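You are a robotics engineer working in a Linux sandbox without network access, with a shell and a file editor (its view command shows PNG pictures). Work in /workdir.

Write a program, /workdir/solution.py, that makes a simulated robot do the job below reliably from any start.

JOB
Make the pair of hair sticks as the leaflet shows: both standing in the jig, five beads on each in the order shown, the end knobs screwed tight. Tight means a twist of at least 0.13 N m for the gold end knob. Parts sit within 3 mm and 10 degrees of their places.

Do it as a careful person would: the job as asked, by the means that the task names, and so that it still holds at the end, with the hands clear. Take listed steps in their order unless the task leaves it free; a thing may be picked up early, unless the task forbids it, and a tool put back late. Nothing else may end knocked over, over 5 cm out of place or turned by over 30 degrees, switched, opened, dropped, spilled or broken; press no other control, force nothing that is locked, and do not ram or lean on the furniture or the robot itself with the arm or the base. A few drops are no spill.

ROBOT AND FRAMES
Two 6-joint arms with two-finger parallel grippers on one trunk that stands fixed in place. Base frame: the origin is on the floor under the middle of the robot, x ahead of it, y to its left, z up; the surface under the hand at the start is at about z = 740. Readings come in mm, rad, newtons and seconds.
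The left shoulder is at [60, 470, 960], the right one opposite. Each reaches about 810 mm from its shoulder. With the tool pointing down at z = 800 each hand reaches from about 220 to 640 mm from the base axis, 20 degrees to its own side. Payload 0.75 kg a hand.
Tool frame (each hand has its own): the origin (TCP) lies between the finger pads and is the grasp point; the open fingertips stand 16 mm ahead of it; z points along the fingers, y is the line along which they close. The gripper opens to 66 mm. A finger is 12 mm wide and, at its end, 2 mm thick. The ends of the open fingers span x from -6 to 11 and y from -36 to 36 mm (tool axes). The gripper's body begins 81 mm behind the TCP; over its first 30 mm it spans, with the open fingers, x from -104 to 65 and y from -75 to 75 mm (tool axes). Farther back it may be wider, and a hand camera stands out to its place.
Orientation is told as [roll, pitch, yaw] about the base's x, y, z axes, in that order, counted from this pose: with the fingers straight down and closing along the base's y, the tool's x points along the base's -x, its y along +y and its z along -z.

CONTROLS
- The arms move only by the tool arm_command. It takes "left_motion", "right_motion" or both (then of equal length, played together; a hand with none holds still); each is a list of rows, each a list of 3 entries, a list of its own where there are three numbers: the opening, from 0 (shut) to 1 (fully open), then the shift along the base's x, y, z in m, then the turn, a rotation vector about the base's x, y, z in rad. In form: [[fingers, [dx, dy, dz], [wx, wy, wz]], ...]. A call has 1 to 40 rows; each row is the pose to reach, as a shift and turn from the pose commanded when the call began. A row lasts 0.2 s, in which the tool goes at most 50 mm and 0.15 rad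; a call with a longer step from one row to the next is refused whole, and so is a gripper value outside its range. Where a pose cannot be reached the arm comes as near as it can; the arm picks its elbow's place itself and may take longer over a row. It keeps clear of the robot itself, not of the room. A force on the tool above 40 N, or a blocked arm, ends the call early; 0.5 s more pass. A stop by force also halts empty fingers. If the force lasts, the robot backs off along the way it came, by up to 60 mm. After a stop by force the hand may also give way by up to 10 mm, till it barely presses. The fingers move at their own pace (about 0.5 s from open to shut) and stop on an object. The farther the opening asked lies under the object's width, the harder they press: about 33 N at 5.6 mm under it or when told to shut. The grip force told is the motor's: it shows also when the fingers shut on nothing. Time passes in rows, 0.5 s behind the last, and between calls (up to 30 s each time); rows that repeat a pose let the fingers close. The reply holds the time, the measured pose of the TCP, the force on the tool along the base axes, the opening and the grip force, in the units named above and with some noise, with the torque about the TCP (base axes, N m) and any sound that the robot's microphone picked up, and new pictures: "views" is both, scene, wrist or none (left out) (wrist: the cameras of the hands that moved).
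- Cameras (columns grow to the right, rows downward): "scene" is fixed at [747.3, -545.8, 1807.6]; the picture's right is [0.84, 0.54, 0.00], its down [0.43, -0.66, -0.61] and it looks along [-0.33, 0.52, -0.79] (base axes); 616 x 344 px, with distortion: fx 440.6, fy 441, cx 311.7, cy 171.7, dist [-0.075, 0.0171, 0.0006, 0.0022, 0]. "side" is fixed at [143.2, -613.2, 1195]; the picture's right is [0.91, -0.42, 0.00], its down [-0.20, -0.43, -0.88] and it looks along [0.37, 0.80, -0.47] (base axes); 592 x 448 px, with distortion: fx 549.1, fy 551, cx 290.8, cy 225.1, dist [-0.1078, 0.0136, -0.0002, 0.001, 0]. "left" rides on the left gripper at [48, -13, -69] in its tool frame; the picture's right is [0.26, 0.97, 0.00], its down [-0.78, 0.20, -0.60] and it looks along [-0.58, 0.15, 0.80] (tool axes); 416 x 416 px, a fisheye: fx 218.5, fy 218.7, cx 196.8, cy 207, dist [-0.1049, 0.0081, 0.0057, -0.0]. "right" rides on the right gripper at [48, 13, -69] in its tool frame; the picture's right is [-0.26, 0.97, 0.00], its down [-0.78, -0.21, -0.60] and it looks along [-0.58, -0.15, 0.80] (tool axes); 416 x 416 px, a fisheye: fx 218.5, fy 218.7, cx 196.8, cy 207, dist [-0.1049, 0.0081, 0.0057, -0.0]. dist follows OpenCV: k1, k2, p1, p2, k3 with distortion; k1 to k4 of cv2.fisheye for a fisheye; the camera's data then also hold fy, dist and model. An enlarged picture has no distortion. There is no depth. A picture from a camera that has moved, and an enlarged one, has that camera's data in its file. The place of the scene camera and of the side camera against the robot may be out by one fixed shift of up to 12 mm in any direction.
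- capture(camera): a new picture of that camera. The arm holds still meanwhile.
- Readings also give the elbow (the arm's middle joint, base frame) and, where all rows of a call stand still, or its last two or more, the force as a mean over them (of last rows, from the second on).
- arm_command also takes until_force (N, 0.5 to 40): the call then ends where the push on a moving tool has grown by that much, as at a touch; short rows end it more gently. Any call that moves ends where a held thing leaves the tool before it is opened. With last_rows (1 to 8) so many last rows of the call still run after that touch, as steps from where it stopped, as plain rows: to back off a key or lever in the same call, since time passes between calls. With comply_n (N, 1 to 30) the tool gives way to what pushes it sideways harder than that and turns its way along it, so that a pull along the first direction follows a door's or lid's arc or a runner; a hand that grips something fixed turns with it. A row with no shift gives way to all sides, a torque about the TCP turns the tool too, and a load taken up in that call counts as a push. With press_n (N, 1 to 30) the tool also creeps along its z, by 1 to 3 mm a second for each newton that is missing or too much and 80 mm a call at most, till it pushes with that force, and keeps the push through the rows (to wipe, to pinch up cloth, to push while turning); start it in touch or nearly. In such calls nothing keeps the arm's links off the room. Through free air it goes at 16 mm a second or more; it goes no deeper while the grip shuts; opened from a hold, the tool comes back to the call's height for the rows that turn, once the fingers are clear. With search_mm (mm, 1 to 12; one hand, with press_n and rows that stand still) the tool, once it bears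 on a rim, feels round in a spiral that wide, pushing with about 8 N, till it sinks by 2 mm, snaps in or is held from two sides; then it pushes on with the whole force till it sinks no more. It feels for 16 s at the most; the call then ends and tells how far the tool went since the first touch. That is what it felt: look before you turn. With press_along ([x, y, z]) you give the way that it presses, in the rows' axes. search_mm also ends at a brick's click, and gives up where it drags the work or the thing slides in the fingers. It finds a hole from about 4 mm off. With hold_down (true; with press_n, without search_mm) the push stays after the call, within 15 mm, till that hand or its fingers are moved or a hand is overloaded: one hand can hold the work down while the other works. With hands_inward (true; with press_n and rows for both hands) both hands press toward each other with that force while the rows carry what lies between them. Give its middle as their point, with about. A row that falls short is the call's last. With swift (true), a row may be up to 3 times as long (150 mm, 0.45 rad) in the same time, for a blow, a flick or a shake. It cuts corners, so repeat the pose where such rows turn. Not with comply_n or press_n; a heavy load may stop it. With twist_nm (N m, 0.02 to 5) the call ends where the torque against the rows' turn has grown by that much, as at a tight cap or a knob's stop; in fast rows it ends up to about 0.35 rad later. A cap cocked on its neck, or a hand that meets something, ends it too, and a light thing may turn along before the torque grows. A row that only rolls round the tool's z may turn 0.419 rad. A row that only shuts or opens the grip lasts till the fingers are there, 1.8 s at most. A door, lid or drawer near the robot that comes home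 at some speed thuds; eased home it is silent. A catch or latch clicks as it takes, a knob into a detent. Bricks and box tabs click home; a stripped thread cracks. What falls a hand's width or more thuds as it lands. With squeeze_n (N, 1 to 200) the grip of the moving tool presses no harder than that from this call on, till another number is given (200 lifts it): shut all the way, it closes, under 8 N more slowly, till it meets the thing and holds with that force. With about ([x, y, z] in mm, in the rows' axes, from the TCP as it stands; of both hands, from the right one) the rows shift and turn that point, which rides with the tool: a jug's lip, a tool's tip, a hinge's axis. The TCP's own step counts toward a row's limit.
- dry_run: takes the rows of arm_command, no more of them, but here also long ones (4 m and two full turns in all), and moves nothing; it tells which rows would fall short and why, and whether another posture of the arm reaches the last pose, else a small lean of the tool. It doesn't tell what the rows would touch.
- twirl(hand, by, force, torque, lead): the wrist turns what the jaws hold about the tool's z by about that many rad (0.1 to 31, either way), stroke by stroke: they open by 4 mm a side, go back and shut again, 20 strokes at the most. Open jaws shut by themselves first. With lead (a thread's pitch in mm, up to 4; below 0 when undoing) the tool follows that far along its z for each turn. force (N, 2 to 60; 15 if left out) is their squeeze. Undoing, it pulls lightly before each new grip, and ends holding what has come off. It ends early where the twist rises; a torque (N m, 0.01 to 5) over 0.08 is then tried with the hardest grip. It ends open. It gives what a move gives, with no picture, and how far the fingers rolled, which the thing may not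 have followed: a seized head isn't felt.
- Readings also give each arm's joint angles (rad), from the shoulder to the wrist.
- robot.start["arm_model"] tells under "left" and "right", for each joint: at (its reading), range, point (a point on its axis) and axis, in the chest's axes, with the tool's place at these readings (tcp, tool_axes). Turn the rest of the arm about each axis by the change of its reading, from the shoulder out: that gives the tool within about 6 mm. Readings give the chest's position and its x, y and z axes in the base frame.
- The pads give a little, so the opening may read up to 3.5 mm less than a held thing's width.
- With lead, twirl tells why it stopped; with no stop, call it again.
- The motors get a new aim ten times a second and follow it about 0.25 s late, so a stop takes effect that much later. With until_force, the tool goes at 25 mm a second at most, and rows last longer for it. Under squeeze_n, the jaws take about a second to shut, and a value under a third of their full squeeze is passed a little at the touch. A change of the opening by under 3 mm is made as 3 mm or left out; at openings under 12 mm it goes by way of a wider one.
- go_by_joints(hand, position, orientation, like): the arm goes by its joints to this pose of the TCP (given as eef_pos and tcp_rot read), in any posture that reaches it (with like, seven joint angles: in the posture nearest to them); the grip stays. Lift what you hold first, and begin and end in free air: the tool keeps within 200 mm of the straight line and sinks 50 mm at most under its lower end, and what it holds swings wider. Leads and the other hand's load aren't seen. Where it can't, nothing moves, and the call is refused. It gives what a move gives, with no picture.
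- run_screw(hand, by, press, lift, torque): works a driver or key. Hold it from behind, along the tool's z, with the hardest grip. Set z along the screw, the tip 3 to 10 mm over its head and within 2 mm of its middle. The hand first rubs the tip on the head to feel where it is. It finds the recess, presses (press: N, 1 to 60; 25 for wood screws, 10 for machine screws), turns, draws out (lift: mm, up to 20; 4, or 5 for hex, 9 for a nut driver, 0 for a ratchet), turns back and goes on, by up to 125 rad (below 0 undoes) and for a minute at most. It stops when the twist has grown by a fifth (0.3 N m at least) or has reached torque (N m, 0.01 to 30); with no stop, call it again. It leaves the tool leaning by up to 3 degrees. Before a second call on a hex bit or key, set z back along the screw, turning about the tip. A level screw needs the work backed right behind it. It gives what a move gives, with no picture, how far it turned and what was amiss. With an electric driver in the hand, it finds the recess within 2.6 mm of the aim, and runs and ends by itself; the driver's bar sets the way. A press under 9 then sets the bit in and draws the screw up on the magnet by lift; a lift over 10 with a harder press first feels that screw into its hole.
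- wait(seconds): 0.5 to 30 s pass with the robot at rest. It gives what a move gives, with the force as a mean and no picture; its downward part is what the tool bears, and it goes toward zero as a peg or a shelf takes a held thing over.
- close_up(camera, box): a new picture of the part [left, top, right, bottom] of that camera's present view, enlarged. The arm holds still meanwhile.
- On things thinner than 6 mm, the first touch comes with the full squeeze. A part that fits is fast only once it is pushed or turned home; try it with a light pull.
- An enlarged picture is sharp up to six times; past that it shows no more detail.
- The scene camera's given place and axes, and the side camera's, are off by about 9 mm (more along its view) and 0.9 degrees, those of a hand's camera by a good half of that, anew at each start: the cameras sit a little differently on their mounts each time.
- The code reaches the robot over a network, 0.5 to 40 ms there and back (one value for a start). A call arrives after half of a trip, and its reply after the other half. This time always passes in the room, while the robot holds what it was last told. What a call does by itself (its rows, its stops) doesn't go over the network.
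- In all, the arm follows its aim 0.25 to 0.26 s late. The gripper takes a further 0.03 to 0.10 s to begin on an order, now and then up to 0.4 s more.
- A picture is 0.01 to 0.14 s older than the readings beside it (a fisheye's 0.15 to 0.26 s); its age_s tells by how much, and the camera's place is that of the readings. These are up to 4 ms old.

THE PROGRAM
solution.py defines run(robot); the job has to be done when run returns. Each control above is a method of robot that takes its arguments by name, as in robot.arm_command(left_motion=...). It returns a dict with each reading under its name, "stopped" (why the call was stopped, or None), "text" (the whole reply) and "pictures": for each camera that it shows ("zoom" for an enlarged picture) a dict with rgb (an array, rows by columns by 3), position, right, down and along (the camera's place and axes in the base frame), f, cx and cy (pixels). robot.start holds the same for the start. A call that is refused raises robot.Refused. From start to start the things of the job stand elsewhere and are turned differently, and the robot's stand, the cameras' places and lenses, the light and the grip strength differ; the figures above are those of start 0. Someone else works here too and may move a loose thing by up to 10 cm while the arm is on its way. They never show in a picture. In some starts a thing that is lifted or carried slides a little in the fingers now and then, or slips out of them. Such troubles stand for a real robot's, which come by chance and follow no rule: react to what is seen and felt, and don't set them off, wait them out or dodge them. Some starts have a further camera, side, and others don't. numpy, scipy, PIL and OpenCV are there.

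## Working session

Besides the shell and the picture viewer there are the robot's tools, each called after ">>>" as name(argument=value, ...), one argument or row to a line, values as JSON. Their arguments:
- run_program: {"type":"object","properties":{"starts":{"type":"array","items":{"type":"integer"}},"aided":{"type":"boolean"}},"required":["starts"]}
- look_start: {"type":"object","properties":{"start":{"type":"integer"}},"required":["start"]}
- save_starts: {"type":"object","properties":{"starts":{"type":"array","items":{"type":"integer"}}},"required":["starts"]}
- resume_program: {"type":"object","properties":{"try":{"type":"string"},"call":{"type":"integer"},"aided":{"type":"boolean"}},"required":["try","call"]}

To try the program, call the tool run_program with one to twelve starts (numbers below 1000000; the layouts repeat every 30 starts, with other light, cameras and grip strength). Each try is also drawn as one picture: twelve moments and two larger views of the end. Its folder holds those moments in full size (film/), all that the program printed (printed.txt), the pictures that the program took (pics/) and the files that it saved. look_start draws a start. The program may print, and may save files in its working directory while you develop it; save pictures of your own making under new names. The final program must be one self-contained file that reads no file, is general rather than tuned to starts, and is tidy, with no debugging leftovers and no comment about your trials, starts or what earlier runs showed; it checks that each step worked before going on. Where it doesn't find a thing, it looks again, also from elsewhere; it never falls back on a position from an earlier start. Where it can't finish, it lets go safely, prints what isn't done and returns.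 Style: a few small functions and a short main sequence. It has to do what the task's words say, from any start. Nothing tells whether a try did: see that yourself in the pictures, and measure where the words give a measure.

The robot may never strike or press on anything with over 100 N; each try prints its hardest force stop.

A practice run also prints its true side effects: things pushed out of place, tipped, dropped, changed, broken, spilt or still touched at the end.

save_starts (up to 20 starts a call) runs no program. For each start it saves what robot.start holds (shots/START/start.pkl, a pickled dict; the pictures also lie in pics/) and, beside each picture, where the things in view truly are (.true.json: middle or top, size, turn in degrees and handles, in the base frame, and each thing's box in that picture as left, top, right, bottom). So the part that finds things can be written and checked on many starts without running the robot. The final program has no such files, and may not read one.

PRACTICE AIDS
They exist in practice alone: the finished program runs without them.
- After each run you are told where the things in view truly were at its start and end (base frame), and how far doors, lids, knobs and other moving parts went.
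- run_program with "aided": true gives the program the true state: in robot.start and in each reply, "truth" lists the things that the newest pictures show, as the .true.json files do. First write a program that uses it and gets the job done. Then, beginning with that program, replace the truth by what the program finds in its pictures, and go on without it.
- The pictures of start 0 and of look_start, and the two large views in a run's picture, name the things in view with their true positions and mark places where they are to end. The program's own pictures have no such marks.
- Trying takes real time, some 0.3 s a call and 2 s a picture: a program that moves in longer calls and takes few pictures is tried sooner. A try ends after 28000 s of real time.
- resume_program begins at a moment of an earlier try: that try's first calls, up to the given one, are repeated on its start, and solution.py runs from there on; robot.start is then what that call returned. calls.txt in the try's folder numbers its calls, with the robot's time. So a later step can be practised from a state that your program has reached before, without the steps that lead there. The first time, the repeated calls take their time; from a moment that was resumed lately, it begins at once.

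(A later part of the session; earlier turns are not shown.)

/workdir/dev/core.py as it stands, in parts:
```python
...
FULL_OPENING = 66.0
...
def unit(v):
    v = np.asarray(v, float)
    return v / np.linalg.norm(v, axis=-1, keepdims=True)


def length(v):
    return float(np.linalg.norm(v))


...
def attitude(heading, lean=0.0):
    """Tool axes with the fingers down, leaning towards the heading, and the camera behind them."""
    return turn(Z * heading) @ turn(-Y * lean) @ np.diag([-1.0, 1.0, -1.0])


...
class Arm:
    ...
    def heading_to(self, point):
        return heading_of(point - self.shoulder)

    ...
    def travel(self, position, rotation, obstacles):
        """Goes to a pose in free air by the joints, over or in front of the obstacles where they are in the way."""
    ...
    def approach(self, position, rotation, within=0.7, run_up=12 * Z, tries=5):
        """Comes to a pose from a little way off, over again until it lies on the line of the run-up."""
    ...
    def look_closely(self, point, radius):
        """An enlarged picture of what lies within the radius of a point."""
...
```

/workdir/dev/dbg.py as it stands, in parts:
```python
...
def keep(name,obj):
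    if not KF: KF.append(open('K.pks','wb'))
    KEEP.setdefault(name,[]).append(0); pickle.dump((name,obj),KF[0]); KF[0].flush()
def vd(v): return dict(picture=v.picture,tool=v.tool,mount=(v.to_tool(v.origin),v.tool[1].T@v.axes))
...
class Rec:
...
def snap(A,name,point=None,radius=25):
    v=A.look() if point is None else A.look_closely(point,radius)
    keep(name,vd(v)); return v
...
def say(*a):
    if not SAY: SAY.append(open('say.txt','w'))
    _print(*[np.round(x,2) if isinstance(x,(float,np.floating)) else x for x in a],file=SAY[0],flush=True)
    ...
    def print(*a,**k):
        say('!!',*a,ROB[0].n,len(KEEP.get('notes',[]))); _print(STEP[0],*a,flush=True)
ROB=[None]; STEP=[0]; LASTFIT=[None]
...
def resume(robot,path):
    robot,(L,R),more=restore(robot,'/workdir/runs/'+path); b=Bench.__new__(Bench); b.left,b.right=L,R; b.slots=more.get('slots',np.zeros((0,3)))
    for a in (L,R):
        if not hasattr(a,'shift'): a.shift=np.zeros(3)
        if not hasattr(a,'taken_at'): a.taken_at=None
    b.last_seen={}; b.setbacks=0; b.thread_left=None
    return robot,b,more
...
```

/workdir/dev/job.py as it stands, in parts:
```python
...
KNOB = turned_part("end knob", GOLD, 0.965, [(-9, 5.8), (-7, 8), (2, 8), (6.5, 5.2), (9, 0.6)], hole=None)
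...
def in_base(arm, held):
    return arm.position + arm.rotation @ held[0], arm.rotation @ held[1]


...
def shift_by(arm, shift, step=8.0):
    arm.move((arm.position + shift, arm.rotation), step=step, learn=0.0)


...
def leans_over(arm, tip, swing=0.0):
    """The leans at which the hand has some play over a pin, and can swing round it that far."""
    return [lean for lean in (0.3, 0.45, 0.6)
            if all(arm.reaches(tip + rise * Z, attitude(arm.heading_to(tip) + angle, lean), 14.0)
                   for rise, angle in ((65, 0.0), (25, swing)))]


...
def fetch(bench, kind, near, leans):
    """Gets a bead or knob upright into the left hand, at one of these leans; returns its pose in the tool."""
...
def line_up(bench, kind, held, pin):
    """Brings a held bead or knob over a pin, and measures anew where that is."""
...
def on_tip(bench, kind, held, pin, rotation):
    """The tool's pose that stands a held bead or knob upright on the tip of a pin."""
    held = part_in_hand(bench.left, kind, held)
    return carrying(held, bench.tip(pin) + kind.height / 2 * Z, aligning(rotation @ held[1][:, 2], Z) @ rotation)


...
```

```bash
cd /workdir; cat dev/mk.sh; cat dev/dbg.py; cat tmp/ks.py; for r in 95 105 106 110; do echo "## $r"; awk '/^=== 14/,0' runs/044_start$r/say.txt | grep '^===\|^press\|^gap\|^!!\|knob is on' | cut -c1-150 | head -20; done
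```

```text
#!/bin/bash
cd /workdir; cat dev/core.py dev/vision.py $(ls dev/job.py 2>/dev/null) dev/dbg.py dev/$1.py > solution.py; python3 -c "import ast;ast.parse(open('/workdir/solution.py').read())"
import pickle, time
np.set_printoptions(precision=2, suppress=True, linewidth=200)
def truth(r,name): return [np.array(t['centre']) for t in r['truth'] if name in t['name']]
KEEP={}
KF=[]
def keep(name,obj):
    if not KF: KF.append(open('K.pks','wb'))
    KEEP.setdefault(name,[]).append(0); pickle.dump((name,obj),KF[0]); KF[0].flush()
def vd(v): return dict(picture=v.picture,tool=v.tool,mount=(v.to_tool(v.origin),v.tool[1].T@v.axes))
def dv(d): return View(d['picture'],d['tool'],d['mount'])
def dump(): say('cpu',time.process_time())
class FakeRobot:
    def __init__(s,start): s.start=start
def draw(view,parts,pose,im=None,k=2,col=(0,255,0)):
    if im is None: im=cv2.resize(view.rgb,None,fx=k,fy=k,interpolation=cv2.INTER_CUBIC)
    pts,n=outline(view,[pose[0]+p@pose[1].T for p in parts])
    for p in view.project(pts): cv2.circle(im,tuple(int(round(a)) for a in ((p+.5)*k-.5)*16),int(10*k),col,-1,cv2.LINE_AA,4)
    return im
def sheet(ims,cols,size=None,out='/workdir/tmp/m.png'):
    size=size or 1600//cols
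    ims=[cv2.resize(i,(size,size),interpolation=cv2.INTER_AREA) for i in ims]
    ims+=[ims[0]*0]*(-len(ims)%cols)
    cv2.imwrite(out,np.vstack([np.hstack(ims[i:i+cols]) for i in range(0,len(ims),cols)])[...,::-1])
def crop(im,c,h):
    return cv2.getRectSubPix(im,(int(2*h),int(2*h)),(float(c[0]),float(c[1])))
class Rec:
    """counts calls, logs them"""
    def __init__(s,robot,n=0,verbose=False):
        s.r=robot; s.n=n; s.t=0; s.start=robot.start; s.Refused=robot.Refused; s.verbose=verbose; s.log=open('log.txt','w'); s.last=robot.start
    def __getattr__(s,name):
        f=getattr(s.r,name)
        def g(**k):
            s.n+=1; r=f(**k); s.last=r; s.t=r.get('clock',s.t)
            s.log.write(f"--- {s.n} {name} { {a:(len(b) if 'motion' in a else b) for a,b in k.items()} }\n{r.get('text','')}\n"); s.log.flush()
            return r
        return g
import copy
def checkpoint(name,robot,arms,**more):
    st=[{k:v for k,v in a.__dict__.items() if k!='robot'} for a in arms]
    pickle.dump((robot.n,st,more),open(f'ck_{name}.pkl','wb'))
def restore(robot,path):
    n,st,more=pickle.load(open(path,'rb')); robot=Rec(robot,n); arms=[]
    for d in st:
        a=Arm.__new__(Arm); a.__dict__.update(d); a.robot=robot; arms.append(a)
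    return robot,arms,more
def run(robot):
    try: main(robot)
    finally: dump()
def snap(A,name,point=None,radius=25):
    v=A.look() if point is None else A.look_closely(point,radius)
    keep(name,vd(v)); return v
def fixed(robot,cam,name,box=None):
    r=robot.capture(camera=cam) if box is None else robot.close_up(camera=cam,box=box)
    keep(name,list(r['pictures'].values())[0]); return r
def note(name,view,parts,pose,share): keep('notes',(name,vd(view),parts,pose,share)); keep('fits',LASTFIT[0])
SAY=[]
def say(*a):
    if not SAY: SAY.append(open('say.txt','w'))
    _print(*[np.round(x,2) if isinstance(x,(float,np.floating)) else x for x in a],file=SAY[0],flush=True)
import builtins
_print=builtins.print
def loud():
    global print
    def print(*a,**k):
        say('!!',*a,ROB[0].n,len(KEEP.get('notes',[]))); _print(STEP[0],*a,flush=True)
ROB=[None]; STEP=[0]; LASTFIT=[None]
_fit=fit_outline
def fit_outline(view,*a,**k):
    LASTFIT[0]=(a,k); return _fit(view,*a,**k)
def notes_sheet(K,sel,cols=6,size=None):
    ims=[]
    for i in sel:
        name,v,parts,pose,share=K['notes'][i]; v=dv(v)
        try: im=draw(v,parts,pose,k=1)
        except Exception: im=v.rgb.copy()
        cv2.putText(im,f'{i} {name} {share:.2f}',(5,30),0,1,(255,255,0),2); ims.append(im)
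    sheet(ims,cols,size)
def save(name,robot,bench,**more): checkpoint(name,robot,[bench.left,bench.right],slots=bench.slots,**more)
def resume(robot,path):
    robot,(L,R),more=restore(robot,'/workdir/runs/'+path); b=Bench.__new__(Bench); b.left,b.right=L,R; b.slots=more.get('slots',np.zeros((0,3)))
    for a in (L,R):
        if not hasattr(a,'shift'): a.shift=np.zeros(3)
        if not hasattr(a,'taken_at'): a.taken_at=None
    b.last_seen={}; b.setbacks=0; b.thread_left=None
    return robot,b,more
def work(robot,bench,first=0,last=99):
    ROB[0]=robot; loud()
    for i,(name,*step) in enumerate(steps()):
        if first<=i<last:
            STEP[0]=i; say('===',i,name,robot.t,robot.n,len(KEEP.get('notes',[])))
            if not attempt(bench,*step): print('FAILED',name); return
            save(f'{i}',robot,bench)
    attempt(bench,clear_hands,None); print('END',robot.t)

import traceback,sys
def oops():
    if not isinstance(sys.exc_info()[1],Trouble): traceback.print_exc(file=sys.stdout)
import sys,re,numpy as np
for r in sys.argv[2:]:
    t=open(f'runs/{r}/say.txt').read(); t=t[t.index('=== '+sys.argv[1]):]; print('\n#####',r); n=0
    for l in t.split('\n'):
        a=[np.array(x.split(),float) for x in re.findall(r'\[([-\d. e]+)\]',l)]; w=l.split(); f=lambda v:','.join('%.0f'%(x+0) for x in np.round(v)+0.)
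        if l.startswith('grip'): print(f'({f(a[1])})',end='')
        elif l.startswith('stroke'): print(('T' if w[1]!='0.08' else '')+('*'+w[3] if w[5]=='True' else '')+(f'>{f(a[0])}' if np.linalg.norm(a[0])>3 else '')+(f'w{w[6]}' if abs(float(w[6])-14.8)>.35 else ''),end=' ')
        elif l.startswith('gap'): print(f'\ngap {a[0][2]} {w[-1]}',end=' ')
        elif l.startswith('press'): print(f'press {f(a[0])}',end=' ')
        elif l.startswith('knob is'): print(w[-1],end=' ')
        elif l.startswith('on pin'): print(l[:40],end=' ')
        elif l.startswith(('!!','===')):
            print('\n'+l[:70],l[-10:]); n+=l.startswith('!!')
            if n>1: break
## 95
=== 14 screwing on the right end knob 1550.4 725 191
press [ 0.46 -0.89 -1.81]
gap [0.15 0.3  1.86] 0.5
knob is on True
gap [ 0.15  0.11 23.  ] 0.15
gap [-0.04 -0.05 11.41] 0.05
!! Trying again: the end knob is not screwed home. 953 209
gap [ 0.15  0.01 22.78] 0.15
gap [-0.12 -0.03  9.45] 0.13
!! Trying again: the end knob is not screwed home. 1022 214
gap [ 0.14  0.14 22.27] 0.09
gap [-0.18 -0.19 23.41] 0.16
!! Trying again: the end knob is not screwed home. 1083 219
gap [ 0.17  0.1  24.55] 0.19
gap [-0.07 -0.18 23.13] 0.15
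!! Trying again: the end knob is not screwed home. 1160 224
gap [0.01 0.06 8.02] 0.13
gap [ 0.13 -0.17 22.4 ] 0.13
!! Trying again: the end knob is not screwed home. 1237 229
!! Trying again: the left arm was stopped: out of reach. 1239 230
## 105
=== 14 screwing on the right end knob 1502.6 685 183
press [ 1.81 -1.01 -0.3 ]
gap [-0.01 -0.11 19.61] 0.91
press [ 2.3  -1.78  0.11]
gap [ 0.03  0.08 21.89] 0.35
press [ 1.45  0.22 -0.46]
gap [0.72 0.31 0.31] 0.38
knob is on True
!! Trying again: the left arm was stopped: stopped in row 7 (left hand): the held thing left the tool; the commanded pose is now the measured one. 952
!! Trying again: the left arm was stopped: stopped in row 5 (left hand): the held thing left the tool; the commanded pose is now the measured one. 100
!! Trying again: the left arm was stopped: stopped in row 5 (left hand): the held thing left the tool; the commanded pose is now the measured one. 104
!! Trying again: the left arm was stopped: stopped in row 5 (left hand): the held thing left the tool; the commanded pose is now the measured one. 105
!! Trying again: the left arm was stopped: stopped in row 6 (left hand): the held thing left the tool; the commanded pose is now the measured one. 109
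!! Trying again: the left arm was stopped: stopped in row 6 (left hand): the held thing left the tool; the commanded pose is now the measured one. 111
!! Trying again: the left arm was stopped: stopped in row 5 (left hand): the held thing left the tool; the commanded pose is now the measured one. 117
!! FAILED screwing on the right end knob 1178 209
## 106
=== 14 screwing on the right end knob 1554.0 726 193
press [ 1.09 -1.11 -0.37]
gap [-0.55  0.32  3.41] 0.57
knob is on True
gap [-0.26 -0.07 -1.01] 0.61
gap [-0.57  0.2  -0.52] 0.58
knob is on True
=== 15 screwing on the left end knob 2098.4 941 212
press [ 1.14 -0.68 -2.09]
gap [0.12 0.04 2.65] 0.52
knob is on True
gap [-0.44  0.08 13.56] 0.96
gap [ 0.29  0.45 14.32] 0.78
!! Trying again: the end knob is not screwed home. 1108 229
gap [-0.37 -0.17 13.74] 0.9
gap [-0.18  0.57 13.95] 0.84
!! Trying again: the end knob is not screwed home. 1171 234
gap [-0.38  0.44 13.73] 0.91
gap [-0.22  0.86 13.4 ] 0.84
!! Trying again: the end knob is not screwed home. 1232 239
## 110
=== 14 screwing on the right end knob 1252.3 585 155
press [ 1.55  0.51 -1.92]
gap [0.28 0.41 3.64] 0.61
knob is on True
gap [-0.05 -0.24 -0.84] 0.64
gap [-0.21  0.07 -0.82] 0.64
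knob is on True
=== 15 screwing on the left end knob 1743.0 768 174
press [ 2.09 -0.58  0.4 ]
gap [ 0.08  0.57 12.75] 0.83
press [ 3.5  -1.76  0.69]
gap [ 0.09 -0.4  12.26] 0.72
press [ 0.8  -0.87 -1.56]
gap [-0.08  0.38 17.3 ] 0.58
press [ 1.62 -1.29 -0.71]
gap [-0.31  0.23 16.72] 0.49
press [ 0.53 -2.52 -1.04]
gap [-0.22  0.31 17.31] 0.59
press [ 2.7  -2.75  0.64]
gap [ 0.14  0.54 17.62] 0.64
```

```bash
cd /workdir; sed -n 1,5p runs/044_start95/calls.txt | cut -c1-200; sed -n 755,800p runs/044_start95/calls.txt | cut -c1-160; cat tmp/logv.py; ls runs/044_start95
```

```text
1 6.0 s arm_command
2 8.3 s arm_command
3 8.4 s capture
4 11.3 s arm_command
5 11.4 s capture
755 1625.5 s arm_command
756 1628.4 s arm_command
757 1631.0 s arm_command
758 1631.0 s close_up
759 1631.2 s close_up
760 1634.2 s arm_command
761 1635.5 s arm_command
762 1638.1 s arm_command
763 1638.1 s close_up
764 1643.3 s arm_command
765 1645.0 s arm_command
766 1647.6 s arm_command
767 1649.3 s arm_command
768 1651.9 s arm_command
769 1655.0 s arm_command
770 1656.4 s arm_command
771 1663.1 s arm_command
772 1664.4 s arm_command
773 1669.2 s arm_command
774 1670.5 s arm_command
775 1675.3 s arm_command
776 1676.6 s arm_command
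777 1681.4 s arm_command
778 1682.7 s arm_command
779 1687.5 s arm_command
780 1688.8 s arm_command
781 1693.6 s arm_command
782 1694.9 s arm_command
783 1699.7 s arm_command
784 1701.0 s arm_command
785 1705.8 s arm_command
786 1707.1 s arm_command
787 1711.9 s arm_command
788 1713.2 s arm_command
789 1718.0 s arm_command
790 1719.3 s arm_command
791 1724.5 s arm_command
792 1725.8 s arm_command
793 1730.6 s arm_command
794 1731.9 s arm_command
795 1737.0 s arm_command
796 1738.2 s arm_command
797 1743.0 s arm_command
798 1744.7 s arm_command
799 1747.5 s arm_command
800 1749.2 s arm_command
import re,sys
def parse(f):
    out=[]
    for blk in open(f).read().split('--- ')[1:]:
        L=blk.split('\n'); d={'n':int(L[0].split()[0]),'call':L[0],'extra':[]}
        for l in L[1:]:
            m=re.match(r'(left_\w+|right_\w+|clock|left_joint angles|right_joint angles): (.*)',l)
            if m: d[m.group(1)]=m.group(2)
            elif l and not l.startswith(('chest','left_mean','right_mean','left joints','right joints')): d['extra'].append(l)
        out.append(d)
    return out
if __name__=='__main__':
    P=parse(sys.argv[1]); a,b=int(sys.argv[2]),int(sys.argv[3]); s=sys.argv[4] if len(sys.argv)>4 else 'left'
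    for d in P:
        if a<=d['n']<=b: print(d['call'][:46].replace("arm_command ",""),d.get(s+'_eef_pos',''),d.get(s+'_wrist_force',''),d.get(s+'_gripper_width',''),[e[:90] for e in d['extra']] or '')
K.pks
calls.txt
ck_0.pkl
ck_1.pkl
ck_10.pkl
ck_11.pkl
ck_12.pkl
ck_13.pkl
ck_2.pkl
ck_3.pkl
ck_4.pkl
ck_5.pkl
ck_6.pkl
ck_7.pkl
ck_8.pkl
ck_9.pkl
film
film.png
log.txt
pics
printed.txt
say.txt
solution.py
```

```bash
cd /workdir; python3 tmp/logv.py runs/044_start95/log.txt 748 768; echo; python3 tmp/logv.py runs/044_start106/log.txt 966 985; cat > dev/e29.py <<'E'
def main(robot):
    r=robot.capture(camera='left')
    T=[(t['name'],np.array(t['centre'])) for t in r['truth'] if t['centre'][2]>800]
    T.sort(key=lambda t:(round(t[1][1]/40),t[1][2]))
    print(' '.join('%s %d,%d,%d'%(n[:2],*c) for n,c in T))
    robot.close_up(camera='left',box=[130,130,290,290])
E
dev/mk.sh e29
```

```text
748 {'left_motion': 10} [455.5, 31.1, 980.9] [-0.4, 0.6, -1.3] 14.7 
749 close_up {'camera': 'left', 'box': [210, 1    ['6.85 times; it has an f, cx and cy of its own']
750 {'left_motion': 8} [470.4, 45.4, 983.1] [2.7, -4.0, 1.2] 14.7 
751 close_up {'camera': 'left', 'box': [174, 1    ['6.75 times; it has an f, cx and cy of its own']
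752 close_up {'camera': 'left', 'box': [152, 1    ['4.85 times; it has an f, cx and cy of its own']
753 {'left_motion': 6} [468.9, 44.8, 976.0] [-3.7, 2.7, -2.9] 14.7 
754 {'left_motion': 9} [469.6, 44.1, 964.5] [0.0, 0.3, -1.1] 14.7 
755 {'left_motion': 10} [469.8, 43.6, 960.0] [-1.4, -0.5, 1.3] 14.5 
756 {'left_motion': 12} [472.1, 44.6, 962.4] [-1.7, 0.5, -0.4] 14.5 
757 {'left_motion': 10} [471.9, 46.9, 976.1] [-4.1, 4.1, -3.6] 14.5 
758 close_up {'camera': 'left', 'box': [152, 1    ['4.85 times; it has an f, cx and cy of its own']
759 close_up {'camera': 'left', 'box': [156, 1    ['4.10 times; it has an f, cx and cy of its own']
760 {'left_motion': 11} [472.3, 44.9, 962.3] [-1.2, -0.4, 0.7] 14.5 
761 {'left_motion': 3} [472.3, 45.1, 962.0] [7.2, -4.6, 1.5] 29.7 
762 {'left_motion': 10} [472.2, 46.1, 1001.8] [-5.9, 4.4, -3.3] 29.7 ['heard: thud, thud, thud']
763 close_up {'camera': 'left', 'box': [166, 8    ['4.69 times; it has an f, cx and cy of its own']
764 {'left_motion': 22} [468.4, 45.8, 991.8] [-3.3, 5.0, -3.0] 29.7 ['heard: thud, thud, thud']
765 {'left_motion': 6} [469.4, 44.5, 968.6] [3.4, -3.9, 1.3] 29.7 
766 {'left_motion': 10} [468.5, 45.5, 954.5] [0.8, -1.3, 0.7] 29.7 
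767 {'left_motion': 6} [470.0, 43.8, 969.8] [-1.5, 2.2, -1.2] 29.7 
768 {'left_motion': 10} [470.1, 45.1, 956.8] [0.9, -1.1, -0.8] 29.7 

966 close_up {'camera': 'left', 'box': [181, 1    ['5.91 times; it has an f, cx and cy of its own']
967 close_up {'camera': 'left', 'box': [157, 1    ['4.54 times; it has an f, cx and cy of its own']
968 {'left_motion': 6} [418.7, 123.1, 976.6] [3.1, -2.6, 0.3] 14.8 
969 {'left_motion': 9} [419.6, 124.8, 965.4] [0.1, -1.5, -1.0] 14.8 
970 {'left_motion': 6} [419.4, 125.7, 979.2] [0.7, 0.2, -0.7] 14.8 
971 {'left_motion': 10} [418.8, 126.3, 965.3] [-1.2, 1.0, -0.9] 14.8 
972 {'left_motion': 6} [419.8, 125.1, 978.0] [0.7, -0.7, 0.4] 14.8 
973 {'left_motion': 10} [419.0, 126.7, 964.9] [2.4, -1.7, -0.2] 14.8 
974 {'left_motion': 6} [418.8, 125.9, 977.4] [-2.3, 2.3, -2.5] 14.8 
975 {'left_motion': 9} [419.8, 124.4, 966.3] [2.4, -2.0, -0.3] 14.8 
976 {'left_motion': 6} [420.0, 124.2, 978.2] [2.7, -3.3, 1.2] 14.8 
977 {'left_motion': 10} [418.8, 126.9, 965.0] [-1.8, 2.7, -2.7] 14.8 
978 {'left_motion': 10} [420.4, 125.0, 960.6] [-0.2, 0.5, 2.5] 14.8 
979 {'left_motion': 12} [427.7, 125.0, 962.0] [0.1, 0.1, 0.8] 14.6 
980 {'left_motion': 10} [427.0, 126.1, 975.2] [-1.2, 0.9, -1.5] 14.8 
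981 close_up {'camera': 'left', 'box': [157, 1    ['4.54 times; it has an f, cx and cy of its own']
982 close_up {'camera': 'left', 'box': [161, 1    ['3.75 times; it has an f, cx and cy of its own']
983 {'left_motion': 11} [427.7, 125.8, 961.9] [-2.5, 1.9, -1.2] 14.8 
984 {'left_motion': 3} [427.6, 125.6, 962.1] [0.9, -1.5, 1.0] 29.8 
985 {'left_motion': 10} [427.1, 125.2, 996.8] [-2.2, 2.3, -2.3] 29.8 
```

>>> resume_program(
  try="044_start95",
  call=755,
  aided=true,
)

```text
start 95: the program ran to its end; ended at 1626 s after 2 calls; force stops 0; side effects: finial is still touched; bead pink does not stay where it was left; bead purple does not stay where it was left; bead white does not stay where it was left; bead teal does not stay where it was left; picture: runs/046_start95/film.png
truly, at the start (base frame, mm): brown hair stick middle [388.0, 302.0, 764.0], turned 0.0 degrees; gold spacer bead middle [483.0, -215.0, 748.0], turned -88.0 degrees; pink barrel bead middle [429.0, -125.0, 751.0], turned -88.0 degrees; white pearl bead middle [534.0, -258.0, 752.0], turned -88.0 degrees; teal faceted bead middle [481.0, -169.0, 751.0], turned -88.0 degrees; purple drum bead middle [434.0, -262.0, 749.0], turned -88.0 degrees; brown hair stick middle [436.0, 302.0, 764.0], turned 0.0 degrees; gold spacer bead middle [529.0, -121.0, 748.0], turned -88.0 degrees; pink barrel bead middle [484.0, -260.0, 751.0], turned -88.0 degrees; white pearl bead middle [431.0, -171.0, 752.0], turned -88.0 degrees; teal faceted bead middle [433.0, -217.0, 751.0], turned -88.0 degrees; purple drum bead middle [531.0, -167.0, 749.0], turned -88.0 degrees; gold end knob middle [542.0, 324.0, 757.0], turned -90.0 degrees; gold end knob middle [534.0, 249.0, 755.0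], turned 17.0 degrees; orange barrel bead middle [479.0, -123.0, 751.0], turned -88.0 degrees; bead tray middle [482.0, -192.0, 744.0], turned -88.0 degrees
truly, at the end (base frame, mm): brown hair stick middle [472.0, 120.0, 841.0], turned 90.0 degrees; gold spacer bead middle [473.0, 120.0, 871.0], turned 74.0 degrees; pink barrel bead middle [468.0, 38.0, 883.0], turned -66.0 degrees; white pearl bead middle [473.0, 38.0, 898.0], turned -52.0 degrees; teal faceted bead middle [469.0, 38.0, 913.0], turned -30.0 degrees; purple drum bead middle [474.0, 38.0, 926.0], turned 45.0 degrees; brown hair stick middle [473.0, 39.0, 841.0], turned 90.0 degrees; gold spacer bead middle [469.0, 38.0, 872.0], turned -102.0 degrees; pink barrel bead middle [472.0, 119.0, 883.0], turned -39.0 degrees; white pearl bead middle [472.0, 119.0, 898.0], turned -70.0 degrees; teal faceted bead middle [473.0, 120.0, 913.0], turned -81.0 degrees; purple drum bead middle [473.0, 120.0, 925.0], turned -79.0 degrees; gold end knob middle [474.0, 38.0, 945.0], turned 138.0 degrees; gold end knob middle [534.0, 249.0, 755.0], turned 17.0 degrees; orange barrel bead middle [479.0, -123.0, 751.0], turned -88.0 degrees; bead tray middle [482.0, -192.0, 744.0], turned -88.0 degrees
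br 473,39,841 go 469,38,872 pi 468,38,883 wh 474,38,898 te 469,39,913 pu 474,38,926 go 474,38,945 br 472,120,841 go 473,120,871 pi 472,119,883 wh 472,119,898 te 473,120,913 pu 473,120,925
```

```bash
cd /workdir; cat $(ls -d runs/* | tail -1)/printed.txt | head
```

```text
br 473,39,841 go 469,38,872 pi 468,38,883 wh 474,38,898 te 469,39,913 pu 474,38,926 go 474,38,945 br 472,120,841 go 473,120,871 pi 472,119,883 wh 472,119,898 te 473,120,913 pu 473,120,925
```

>>> resume_program(
  try="044_start95",
  call=754,
  aided=true,
)

```text
start 95: the program ran to its end; ended at 1623 s after 2 calls; force stops 0; side effects: finial is still touched; picture: runs/047_start95/film.png
truly, at the start (base frame, mm): brown hair stick middle [388.0, 302.0, 764.0], turned 0.0 degrees; gold spacer bead middle [483.0, -215.0, 748.0], turned -88.0 degrees; pink barrel bead middle [429.0, -125.0, 751.0], turned -88.0 degrees; white pearl bead middle [534.0, -258.0, 752.0], turned -88.0 degrees; teal faceted bead middle [481.0, -169.0, 751.0], turned -88.0 degrees; purple drum bead middle [434.0, -262.0, 749.0], turned -88.0 degrees; brown hair stick middle [436.0, 302.0, 764.0], turned 0.0 degrees; gold spacer bead middle [529.0, -121.0, 748.0], turned -88.0 degrees; pink barrel bead middle [484.0, -260.0, 751.0], turned -88.0 degrees; white pearl bead middle [431.0, -171.0, 752.0], turned -88.0 degrees; teal faceted bead middle [433.0, -217.0, 751.0], turned -88.0 degrees; purple drum bead middle [531.0, -167.0, 749.0], turned -88.0 degrees; gold end knob middle [542.0, 324.0, 757.0], turned -90.0 degrees; gold end knob middle [534.0, 249.0, 755.0], turned 17.0 degrees; orange barrel bead middle [479.0, -123.0, 751.0], turned -88.0 degrees; bead tray middle [482.0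, -192.0, 744.0], turned -88.0 degrees
truly, at the end (base frame, mm): brown hair stick middle [472.0, 120.0, 841.0], turned 90.0 degrees; gold spacer bead middle [473.0, 120.0, 871.0], turned 74.0 degrees; pink barrel bead middle [471.0, 40.0, 883.0], turned -83.0 degrees; white pearl bead middle [472.0, 40.0, 898.0], turned -61.0 degrees; teal faceted bead middle [471.0, 40.0, 913.0], turned -54.0 degrees; purple drum bead middle [472.0, 40.0, 925.0], turned -47.0 degrees; brown hair stick middle [472.0, 40.0, 841.0], turned 90.0 degrees; gold spacer bead middle [472.0, 40.0, 871.0], turned -106.0 degrees; pink barrel bead middle [472.0, 119.0, 883.0], turned -39.0 degrees; white pearl bead middle [472.0, 119.0, 898.0], turned -70.0 degrees; teal faceted bead middle [473.0, 120.0, 913.0], turned -81.0 degrees; purple drum bead middle [473.0, 120.0, 925.0], turned -79.0 degrees; gold end knob middle [473.0, 38.0, 949.0], turned 138.0 degrees; gold end knob middle [534.0, 249.0, 755.0], turned 17.0 degrees; orange barrel bead middle [479.0, -123.0, 751.0], turned -88.0 degrees; bead tray middle [482.0, -192.0, 744.0], turned -88.0 degrees
br 472,40,841 go 472,40,871 pi 471,40,883 wh 472,40,898 te 471,40,913 pu 472,40,925 go 473,38,949 br 472,120,841 go 473,120,871 pi 472,119,883 wh 472,119,898 te 473,120,913 pu 473,120,925
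```

>>> resume_program(
  try="044_start106",
  call=978,
  aided=true,
)

```text
start 106: the program ran to its end; ended at 2188 s after 2 calls; force stops 0; side effects: finial is still touched; picture: runs/048_start106/film.png
truly, at the start (base frame, mm): brown hair stick middle [338.0, 302.0, 764.0], turned 0.0 degrees; gold spacer bead middle [417.0, -220.0, 748.0], turned -69.0 degrees; pink barrel bead middle [337.0, -152.0, 751.0], turned -69.0 degrees; white pearl bead middle [480.0, -245.0, 752.0], turned -69.0 degrees; teal faceted bead middle [400.0, -177.0, 751.0], turned -69.0 degrees; purple drum bead middle [387.0, -281.0, 749.0], turned -69.0 degrees; brown hair stick middle [386.0, 302.0, 764.0], turned 0.0 degrees; gold spacer bead middle [431.0, -116.0, 748.0], turned -69.0 degrees; pink barrel bead middle [433.0, -263.0, 751.0], turned -69.0 degrees; white pearl bead middle [354.0, -195.0, 752.0], turned -69.0 degrees; teal faceted bead middle [370.0, -238.0, 751.0], turned -69.0 degrees; purple drum bead middle [447.0, -159.0, 749.0], turned -69.0 degrees; gold end knob middle [482.0, 313.0, 757.0], turned -51.0 degrees; gold end knob middle [486.0, 271.0, 757.0], turned -86.0 degrees; orange barrel bead middle [384.0, -134.0, 751.0], turned -69.0 degrees; bead tray middle [409.0, -198.0, 744.0], turned -69.0 degrees
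truly, at the end (base frame, mm): brown hair stick middle [422.0, 40.0, 841.0], turned 86.0 degrees; gold spacer bead middle [423.0, 119.0, 871.0], turned -104.0 degrees; pink barrel bead middle [421.0, 120.0, 883.0], turned -43.0 degrees; white pearl bead middle [423.0, 40.0, 898.0], turned -150.0 degrees; teal faceted bead middle [423.0, 40.0, 913.0], turned 87.0 degrees; purple drum bead middle [423.0, 40.0, 925.0], turned 50.0 degrees; brown hair stick middle [423.0, 120.0, 841.0], turned 90.0 degrees; gold spacer bead middle [423.0, 40.0, 871.0], turned -97.0 degrees; pink barrel bead middle [423.0, 40.0, 883.0], turned -61.0 degrees; white pearl bead middle [424.0, 118.0, 898.0], turned -58.0 degrees; teal faceted bead middle [421.0, 120.0, 913.0], turned -79.0 degrees; purple drum bead middle [425.0, 119.0, 925.0], turned -108.0 degrees; gold end knob middle [422.0, 40.0, 941.0], turned -16.0 degrees; gold end knob middle [425.0, 118.0, 945.0], turned -72.0 degrees; bead tray middle [409.0, -199.0, 744.0], turned -69.0 degrees; green faceted bead middle [464.0, -202.0, 751.0], turned -69.0 degrees
br 422,40,841 go 423,40,871 pi 423,40,883 wh 423,40,898 te 423,40,913 pu 423,40,925 go 422,40,941 br 423,119,841 go 423,119,871 pi 421,120,883 wh 424,118,898 te 421,120,913 pu 425,119,925 go 425,118,945
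```

```bash
cd /workdir; cat dev/vision.py; cat tmp/pre.py
```

```text
# ---------------------------------------------------------------- outlines

def lathe(profile, sides=36):
    """Points on a body of revolution about z, from its (height, radius) pairs."""
    return np.array([radius * level(angle) + height * Z for height, radius in profile
                     for angle in np.arange(sides) * 2 * np.pi / sides])


def slab(profile):
    """The corners of a body with oblong sections along z, from its (height, thickness, width) triples."""
    return np.array([(x * thickness / 2, y * width / 2, height)
                     for height, thickness, width in profile for x in (-1, 1) for y in (-1, 1)])


def outline(view, parts):
    """Points on the outline of some convex parts, and its outward normals in the picture."""
    facing = aligning(Z, sum(unit(part - view.origin).mean(0) for part in parts))

    def flat(points):
        local = (points - view.origin) @ facing
        return np.float32(local[:, :2] / local[:, 2:] * view.focal[0])

    hulls = [cv2.convexHull(flat(part), returnPoints=False)[:, 0] for part in parts]
    rings = [part[np.r_[hull, hull[0]]] for part, hull in zip(parts, hulls)]
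    points, normals = [], []
    for ring in rings:
        run = np.r_[0, np.cumsum(np.linalg.norm(np.diff(unit(ring - view.origin), axis=0), axis=1))] * view.focal[0]
        rim, next_to = (np.column_stack([np.interp(np.arange(0.5, run[-1], 3.0) - back, run, ring[:, k])
                                         for k in range(3)]) for back in (0.0, 0.3))
        free = view.shows(rim, 4)
        for other in rings:
            if other is not ring:
                contour = flat(other)
                free[free] = [cv2.pointPolygonTest(contour, p, True) < -1 for p in flat(rim[free]).tolist()]
        points.append(rim[free])
        normals.append(unit(view.project(rim[free]) - view.project(next_to[free])) @ [[0, -1], [1, 0]])
    return np.vstack(points), np.vstack(normals)


def colours(rgb):
    """The logarithms of brightness, of red to green and of blue to green."""
    red, green, blue = np.moveaxis(np.log(np.float32(rgb) + 20), -1, 0)
    return np.stack([(red + green + blue) / 3, red - green, blue - green], axis=-1)


def slopes(view, blur):
    """The gradients of a picture's colours against its grain, as an array (row, column, channel, xy)."""
    layers = colours(cv2.GaussianBlur(np.float32(view.rgb), (0, 0), blur))
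    grain = 0.005 + 0.5 * np.exp(-layers[..., :1, None])
    return np.stack(np.gradient(layers, axis=(1, 0)), axis=-1) * blur / grain


def edge_strength(across, tint):
    """How much the colour changes outwards: in any way, or by losing the given tint."""
    return np.linalg.norm(across * (0.75, 1, 1), axis=-1) if tint is None else np.maximum(0, -across @ tint)


def likely_shifts(view, pixels, normals, reach, tint):
    """The shifts in pixels, within reach, at which an outline agrees with the picture's edges, the best first."""
    field = slopes(view, 3.0)
    field = field / (np.linalg.norm(field, axis=(2, 3), keepdims=True) + (2.5 if tint is None else 8.0))
    field = np.pad(field, [(reach, reach), (reach, reach), (0, 0), (0, 0)])
    score = sum(edge_strength(field[row:row + 2 * reach + 1:2, column:column + 2 * reach + 1:2] @ normal, tint)
                ** (2 if tint is None else 1) for (column, row), normal in zip(np.rint(pixels).astype(int), normals))
    return [np.array(at[::-1]) * 2 - reach for at in peaks(score, -1.0, 5)]


def nearest_edges(field, pixels, normals, reach, tint):
    """How far along each normal the clearest edge lies, and how clear it is (0 to 1)."""
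    steps = np.arange(-2 * reach, 2 * reach + 0.1, 0.25)
    places = np.float32(pixels[:, None] + steps[:, None] * normals[:, None])
    strength = edge_strength(sum(cv2.remap(field[..., k].copy(), places, None, cv2.INTER_CUBIC)
                                 * normals[:, None, None, k] for k in range(2)), tint)
    edges = strength * (strength >= np.roll(strength, 1, 1)) * (strength >= np.roll(strength, -1, 1))
    edges[:, [0, -1]] = 0
    clear = edges ** 2 / (edges ** 2 + 4)
    best = np.argmax(clear * np.exp(-0.5 * (steps / reach) ** 2), axis=1)
    return np.column_stack([steps[best], clear[np.arange(len(best)), best]])


def fit_outline(view, parts, pose, reach, spread, tilt=0.0, within=np.inf, tint=None, marks=(), tries=1):
    """Fits convex parts to a picture's edges, from a guess at their pose that may be reach mm off.

    spread (mm along x, y, z) and tilt (rad about them) say how firmly the guess is held; only the
    outline within so many mm of the parts' origin counts. Returns the pose and the share found.
    """
    def placed(values):
        return pose[0] + values[:3] * spread, turn(values[3:] * tilt) @ pose[1]

    def rim(values, group):
        position, axes = placed(values)
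        points, normals = outline(view, [position + part @ axes.T for part in group])
        near = np.linalg.norm(points - position, axis=1) < within
        return (points[near] - position) @ axes, view.project(points[near]), normals[near]

    def misses(values, own, pixels, normals, gaps):
        position, axes = placed(values)
        return np.sum((view.project(position + own @ axes.T) - pixels) * normals, axis=1) - gaps

    def drawn(values, edges, weights, soft):
        return least_squares(lambda v: np.r_[weights * soft * np.arctan(misses(v, *edges) / soft) / 3, v], values).x

    def refined(values):
        for search in (max(5.0, 0.8 * scale), max(3.0, 0.4 * scale), 3.0, 2.0):
            rims = [(rim(values, parts), tint)] + [(rim(values, [mark]), None) for mark in marks]
            if min(len(own) for (own, _, _), _ in rims) < 4:
                return pose, 0.0
            gaps, clear = np.vstack([nearest_edges(field, *points[1:], search, shade) for points, shade in rims]).T
            edges = *map(np.vstack, zip(*(points for points, _ in rims))), gaps
            values = drawn(values, edges, clear, search / 2)
        return placed(values), float(np.mean(clear / (1 + (misses(values, *edges) / (1.3 + 0.1 * scale)) ** 4)))

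    field, scale, first = slopes(view, 1.2), view.scale(pose[0]), rim(np.zeros(6), parts)
    if len(first[0]) < 4:
        return pose, 0.0
    return best_fit(refined(drawn(np.zeros(6), (*first, first[2] @ shift), 1.0, 50.0))
                    for shift in likely_shifts(view, *first[1:], int(reach * scale), tint)[:tries])


def best_fit(fits):
    return max(fits, key=lambda fit: fit[1])


# ---------------------------------------------------------------- maps

MAP_STEP = 1.5
MAP = np.stack(np.meshgrid(np.arange(120, 760, MAP_STEP), np.arange(-480, 600, MAP_STEP), [0.0], indexing="ij"),
               axis=-1)[:, :, 0]


def plan_of(view, height):
    """The colours of a picture, redrawn as a map of the plane at that height; dark where it shows nothing."""
    points = MAP + height * Z
    seen = view.shows(points) & (unit(view.origin - points)[..., 2] > 0.55)
    return colours(cv2.remap(view.rgb, np.float32(view.project(points)), None, cv2.INTER_LINEAR) * seen[..., None])


def mean_around(plan, radius):
    steps = np.arange(-int(radius / MAP_STEP), int(radius / MAP_STEP) + 1) * MAP_STEP
    disc = np.float32(np.hypot(*np.meshgrid(steps, steps)) <= radius)
    return cv2.filter2D(plan, -1, disc / disc.sum())


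def shifted(plan, offset):
    """The map as it is at that offset from each place."""
    return np.roll(plan, -np.rint(offset[:2] / MAP_STEP).astype(int), (0, 1))


def peaks(score, least, window=15):
    """The indices of a map's peaks, highest first."""
    tops = np.argwhere((score >= cv2.dilate(score, np.ones((window, window)))) & (score > least))
    return sorted(map(tuple, tops), key=lambda at: -score[at])


def spots(view, height, radius, least=0.08):
    """(place, colour, colour around it) of the patches that differ from their ground on every side, clearest first."""
    plan = plan_of(view, height)
    inside, near = mean_around(plan, 0.75 * radius), mean_around(plan, 0.4 * radius)
    around = np.array([shifted(near, (radius + 7) * level(angle)) for angle in np.arange(12) * np.pi / 6])
    ground = np.median(around, axis=0)
    away = (inside - ground) / (np.linalg.norm(inside - ground, axis=-1, keepdims=True) + 1e-3)
    contrast = mean_around(np.sum((inside - around) * away, axis=-1).min(axis=0), 0.4 * radius)
    return [(MAP[at] + height * Z, inside[at], ground[at]) for at in peaks(contrast, least)]


def has_hue(colour, hue, leeway):
    """Whether a colour has about this hue; the hue None stands for white or grey."""
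    if hue is None:
        return length(colour[1:]) < 0.8 * leeway
    return length(colour[1:]) > 0.2 and unit(colour[1:]) @ level(hue)[:2] > np.cos(leeway)


def colour_at(view, place, radius):
    """The usual colour within the radius of a place."""
    size = max(3, int(1.4 * radius * view.scale(place)))
    patch = cv2.getRectSubPix(view.rgb, (size, size), tuple(view.project(place)))
    return np.median(colours(patch), axis=(0, 1))


def spill(view, parts, colour):
    """The share of a thin band outside some parts' outline that is nearer to their colour than to the ground's."""
    points, normals = outline(view, parts)
    if len(points) == 0:
        return 1.0
    pixels = view.project(points) + np.array([1.0, 7.0])[:, None, None] * view.scale(points[0]) * normals
    band, ground = colours(cv2.remap(view.rgb, np.float32(pixels), None, cv2.INTER_LINEAR, borderMode=cv2.BORDER_REPLICATE))
    to_thing, to_ground = (np.linalg.norm((band - other) * (0.3, 1, 1), axis=1) for other in (colour, np.median(ground, axis=0)))
    return float(np.mean(to_thing < 1.5 * to_ground))


def tint_of(hue):
    """Weights on the colours that set a thing of this hue off from grey, from wood and from shadows."""
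    return None if hue is None else np.r_[0.1, level(hue)[:2]]
import os
os.chdir('/workdir')
for f in 'core vision job dbg starts'.split():
    if os.path.exists(f'dev/{f}.py'): exec(open(f'dev/{f}.py').read())
def loadK(r): return pickle.load(open(glob.glob(f'runs/{r}*/K.pkl')[0],'rb'))
def say(*a): print(*a)
def Kof(r):
    if os.path.exists(f'runs/{r}/K.pkl'): return pickle.load(open(f'runs/{r}/K.pkl','rb'))
    K={}; f=open(f'runs/{r}/K.pks','rb')
    while True:
        try: n,o=pickle.load(f)
        except Exception: return K
        K.setdefault(n,[]).append(o)
def multi(sel,cols=6,size=None):
    N=[]
    for r,idx in sel:
        K=Kof(r); N+=[K['notes'][i] for i in idx]
    notes_sheet({'notes':N},range(len(N)),cols,size)
```

```bash
cd /workdir; for r in runs/044_start* runs/043_start*; do grep -q '^=== 14' $r/say.txt || continue; echo "## $r"; awk '/^=== 14/,0' $r/say.txt | grep -B1 -A1 '^press' | grep -v '^--' | python3 -c "
import sys,re,numpy as np
L=sys.stdin.read().split('\n'); out=[]
for i,l in enumerate(L):
    if l.startswith('press') and L[i-1].startswith('held') and i+1<len(L) and L[i+1].startswith('gap'):
        a=[np.array(x.split(),float) for x in re.findall(r'\[([-\d. e]+)\]',L[i-1]+l+L[i+1])]
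        out.append('  d(%.1f,%.1f,%.1f) ax(%.2f,%.2f) pr(%.1f,%.1f,%.1f) gap %.1f'%(*(a[1]-a[0]),*a[2][:2],*a[3],a[4][2]))
print('\n'.join(out[:4]))
"; done
```

```text
## runs/044_start105

## runs/044_start106

## runs/044_start107

## runs/044_start108

## runs/044_start110

## runs/044_start111

## runs/044_start112

## runs/044_start113

## runs/044_start123

## runs/044_start95

## runs/043_start100

## runs/043_start101

## runs/043_start103

## runs/043_start92

## runs/043_start93

## runs/043_start96

## runs/043_start97

## runs/043_start99
```

```bash
cd /workdir; cat > tmp/t30.py <<'E'
import sys,re,glob,numpy as np
for r in sorted(glob.glob('runs/04[34]_start*')):
    t=open(r+'/say.txt').read()
    if '=== 14' not in t: continue
    L=t[t.index('=== 14'):].split('\n'); out=[]
    for i,l in enumerate(L[:-2]):
        if l.startswith('press') and L[i+2].startswith('gap'):
            a=[np.array(x.split(),float) for x in re.findall(r'\[([-\d. e]+)\]',L[i-1]+l+L[i+2])]
            out.append('ax(%.2f,%.2f) pr(%.1f,%.1f,%.1f) g%.1f'%(*a[2][:2],*a[3],a[4][2]))
    print(r[5:],' | '.join(out[:4]))
E
python3 tmp/t30.py
```

```text
043_start100 ax(-0.00,0.01) pr(2.1,-3.2,-0.8) g3.5 | ax(0.01,0.02) pr(0.4,-1.1,-1.0) g3.2
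043_start101 ax(-0.00,-0.02) pr(0.5,-1.6,-1.6) g3.1 | ax(0.04,0.01) pr(-0.7,-1.1,-1.7) g3.9
043_start103 ax(-0.00,0.00) pr(1.3,-0.3,-1.6) g5.9
043_start92 ax(-0.02,-0.00) pr(0.5,-0.8,-0.8) g5.3 | ax(0.00,-0.01) pr(2.2,-1.6,-1.4) g15.8 | ax(-0.03,-0.06) pr(2.6,-2.1,-0.5) g14.1 | ax(-0.00,-0.01) pr(-0.5,-0.1,1.5) g9.4
043_start93 
043_start96 ax(0.02,0.02) pr(2.0,-1.9,1.1) g13.1 | ax(-0.00,-0.01) pr(2.8,-2.9,0.6) g14.1 | ax(-0.02,0.01) pr(0.3,-0.4,-0.2) g2.8 | ax(-0.02,-0.07) pr(0.3,0.4,-2.2) g4.1
043_start97 ax(0.01,-0.01) pr(0.5,-1.6,-0.6) g3.4 | ax(-0.05,-0.07) pr(2.2,-1.8,-0.1) g11.1 | ax(0.00,0.01) pr(2.2,0.1,-2.2) g4.0
043_start99 ax(0.01,-0.02) pr(1.0,0.1,-2.0) g3.3 | ax(0.00,0.00) pr(3.0,-1.9,0.8) g11.6 | ax(0.01,-0.01) pr(2.6,-2.4,-1.0) g4.5
044_start105 ax(-0.01,-0.01) pr(1.8,-1.0,-0.3) g19.6 | ax(-0.02,-0.05) pr(2.3,-1.8,0.1) g21.9 | ax(0.03,0.04) pr(1.4,0.2,-0.5) g0.3
044_start106 ax(-0.01,0.00) pr(1.1,-1.1,-0.4) g3.4 | ax(-0.02,-0.02) pr(1.1,-0.7,-2.1) g2.6
044_start107 ax(-0.05,-0.04) pr(0.7,-0.3,-2.0) g4.1 | ax(0.02,0.01) pr(-0.2,-0.2,-0.9) g4.0
044_start108 ax(-0.04,-0.05) pr(1.9,-0.1,-1.8) g4.3 | ax(0.01,0.02) pr(1.2,-1.7,-1.4) g4.0
044_start110 ax(-0.04,-0.06) pr(1.6,0.5,-1.9) g3.6 | ax(0.02,-0.00) pr(2.1,-0.6,0.4) g12.8 | ax(-0.00,-0.03) pr(3.5,-1.8,0.7) g12.3 | ax(0.01,-0.00) pr(0.8,-0.9,-1.6) g17.3
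044_start111 ax(-0.04,-0.06) pr(1.8,-2.1,0.3) g19.2 | ax(0.01,0.02) pr(1.6,-2.6,0.6) g17.5 | ax(-0.00,-0.02) pr(0.8,0.3,-1.7) g4.0 | ax(0.01,-0.02) pr(1.0,-2.0,0.5) g18.9
044_start112 ax(-0.02,0.01) pr(1.2,-0.9,-1.1) g3.2 | ax(0.04,-0.07) pr(2.0,-1.5,-2.0) g3.5
044_start113 ax(-0.04,-0.05) pr(0.7,1.4,-1.6) g3.3 | ax(0.01,0.01) pr(0.9,-1.1,-0.9) g3.9
044_start123 ax(-0.02,0.01) pr(1.4,-1.1,-0.9) g4.2 | ax(-0.01,-0.05) pr(0.5,-0.5,-2.2) g4.2
044_start95 ax(0.02,-0.00) pr(0.5,-0.9,-1.8) g1.9
```

```bash
cd /workdir; cat > dev/e30.py <<'E'
def watch(bench, pin):
    arm, tip = bench.right, bench.tip(pin)
    rotation = attitude(bench.left.heading_to(tip) + 2.1, 0.55)
    arm.opening = FULL_OPENING
    arm.travel(tip + 215 * rotation @ unit(arm.mount[0]), rotation, bench.obstacles)
def both(bench,tag,pin,held):
    arm=bench.left; tip=bench.tip(pin); knob=in_base(arm,held)
    r=arm.robot.capture(camera='left')
    T=[(t['name'],np.array(t['centre'])) for t in r['truth'] if length((np.array(t['centre'])-tip)[:2])<30 and t['centre'][2]>800]
    T.sort(key=lambda t:t[1][2])
    vs=[vd(a.look_closely((tip+knob[0])/2,32)) for a in (bench.left,bench.right)]
    keep('both',dict(tag=tag,pin=pin,tip=tip,knob=knob,views=vs,T=T,pose=arm.pose))
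    say(tag,knob[0]-tip,T[-1][1]-np.mean([c for n,c in T[2:-1]],axis=0))
def main(robot):
    robot,bench,_=resume(robot,'044_start95/ck_13.pkl'); ROB[0]=robot
    arm=bench.left; pin=0
    held = fetch(bench, KNOB, bench.jig + (70, 220, 0), leans_over(arm, bench.tip(pin), 0.8))
    for pin in (0,1):
        rotation, tip = line_up(bench, KNOB, held, pin), bench.tip(pin)
        watch(bench,pin); snap(bench.right,'wide')
        both(bench,'over',pin,held)
        position, axes = on_tip(bench, KNOB, held, pin, rotation)
        for d in ((0,0,5),(1.3,0,5.3),(0,1.3,5.6),(-1.6,-0.6,4.6)):
            arm.approach(position + d, axes, within=0.5); both(bench,'appr',pin,held)
        shift_by(arm,25*Z)
E
dev/mk.sh e30
```

```text
(no output)
```

>>> resume_program(
  try="044_start95",
  call=725,
  aided=true,
)

```text
start 95: the program ran to its end; ended at 1735 s after 111 calls; force stops 0; side effects: finial is still touched; picture: runs/049_start95/film.png
truly, at the start (base frame, mm): brown hair stick middle [388.0, 302.0, 764.0], turned 0.0 degrees; gold spacer bead middle [483.0, -215.0, 748.0], turned -88.0 degrees; pink barrel bead middle [429.0, -125.0, 751.0], turned -88.0 degrees; white pearl bead middle [534.0, -258.0, 752.0], turned -88.0 degrees; teal faceted bead middle [481.0, -169.0, 751.0], turned -88.0 degrees; purple drum bead middle [434.0, -262.0, 749.0], turned -88.0 degrees; brown hair stick middle [436.0, 302.0, 764.0], turned 0.0 degrees; gold spacer bead middle [529.0, -121.0, 748.0], turned -88.0 degrees; pink barrel bead middle [484.0, -260.0, 751.0], turned -88.0 degrees; white pearl bead middle [431.0, -171.0, 752.0], turned -88.0 degrees; teal faceted bead middle [433.0, -217.0, 751.0], turned -88.0 degrees; purple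 drum bead middle [531.0, -167.0, 749.0], turned -88.0 degrees; gold end knob middle [542.0, 324.0, 757.0], turned -90.0 degrees; gold end knob middle [534.0, 249.0, 755.0], turned 17.0 degrees; orange barrel bead middle [479.0, -123.0, 751.0], turned -88.0 degrees; bead tray middle [482.0, -192.0, 744.0], turned -88.0 degrees
truly, at the end (base frame, mm): brown hair stick middle [472.0, 120.0, 841.0], turned 90.0 degrees; gold spacer bead middle [473.0, 120.0, 871.0], turned 74.0 degrees; pink barrel bead middle [471.0, 40.0, 883.0], turned -83.0 degrees; white pearl bead middle [472.0, 40.0, 898.0], turned -61.0 degrees; teal faceted bead middle [472.0, 40.0, 913.0], turned -54.0 degrees; purple drum bead middle [472.0, 40.0, 925.0], turned -47.0 degrees; brown hair stick middle [472.0, 40.0, 841.0], turned 90.0 degrees; gold spacer bead middle [472.0, 40.0, 871.0], turned -106.0 degrees; pink barrel bead middle [472.0, 119.0, 883.0], turned -39.0 degrees; white pearl bead middle [472.0, 119.0, 898.0], turned -70.0 degrees; teal faceted bead middle [473.0, 120.0, 913.0], turned -81.0 degrees; purple drum bead middle [473.0, 120.0, 925.0], turned -79.0 degrees; gold end knob middle [473.0, 117.0, 977.0], turned 143.0 degrees; gold end knob middle [534.0, 249.0, 755.0], turned 17.0 degrees; orange barrel bead middle [479.0, -123.0, 751.0], turned -88.0 degrees; bead tray middle [482.0, -192.0, 744.0], turned -88.0 degrees
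```

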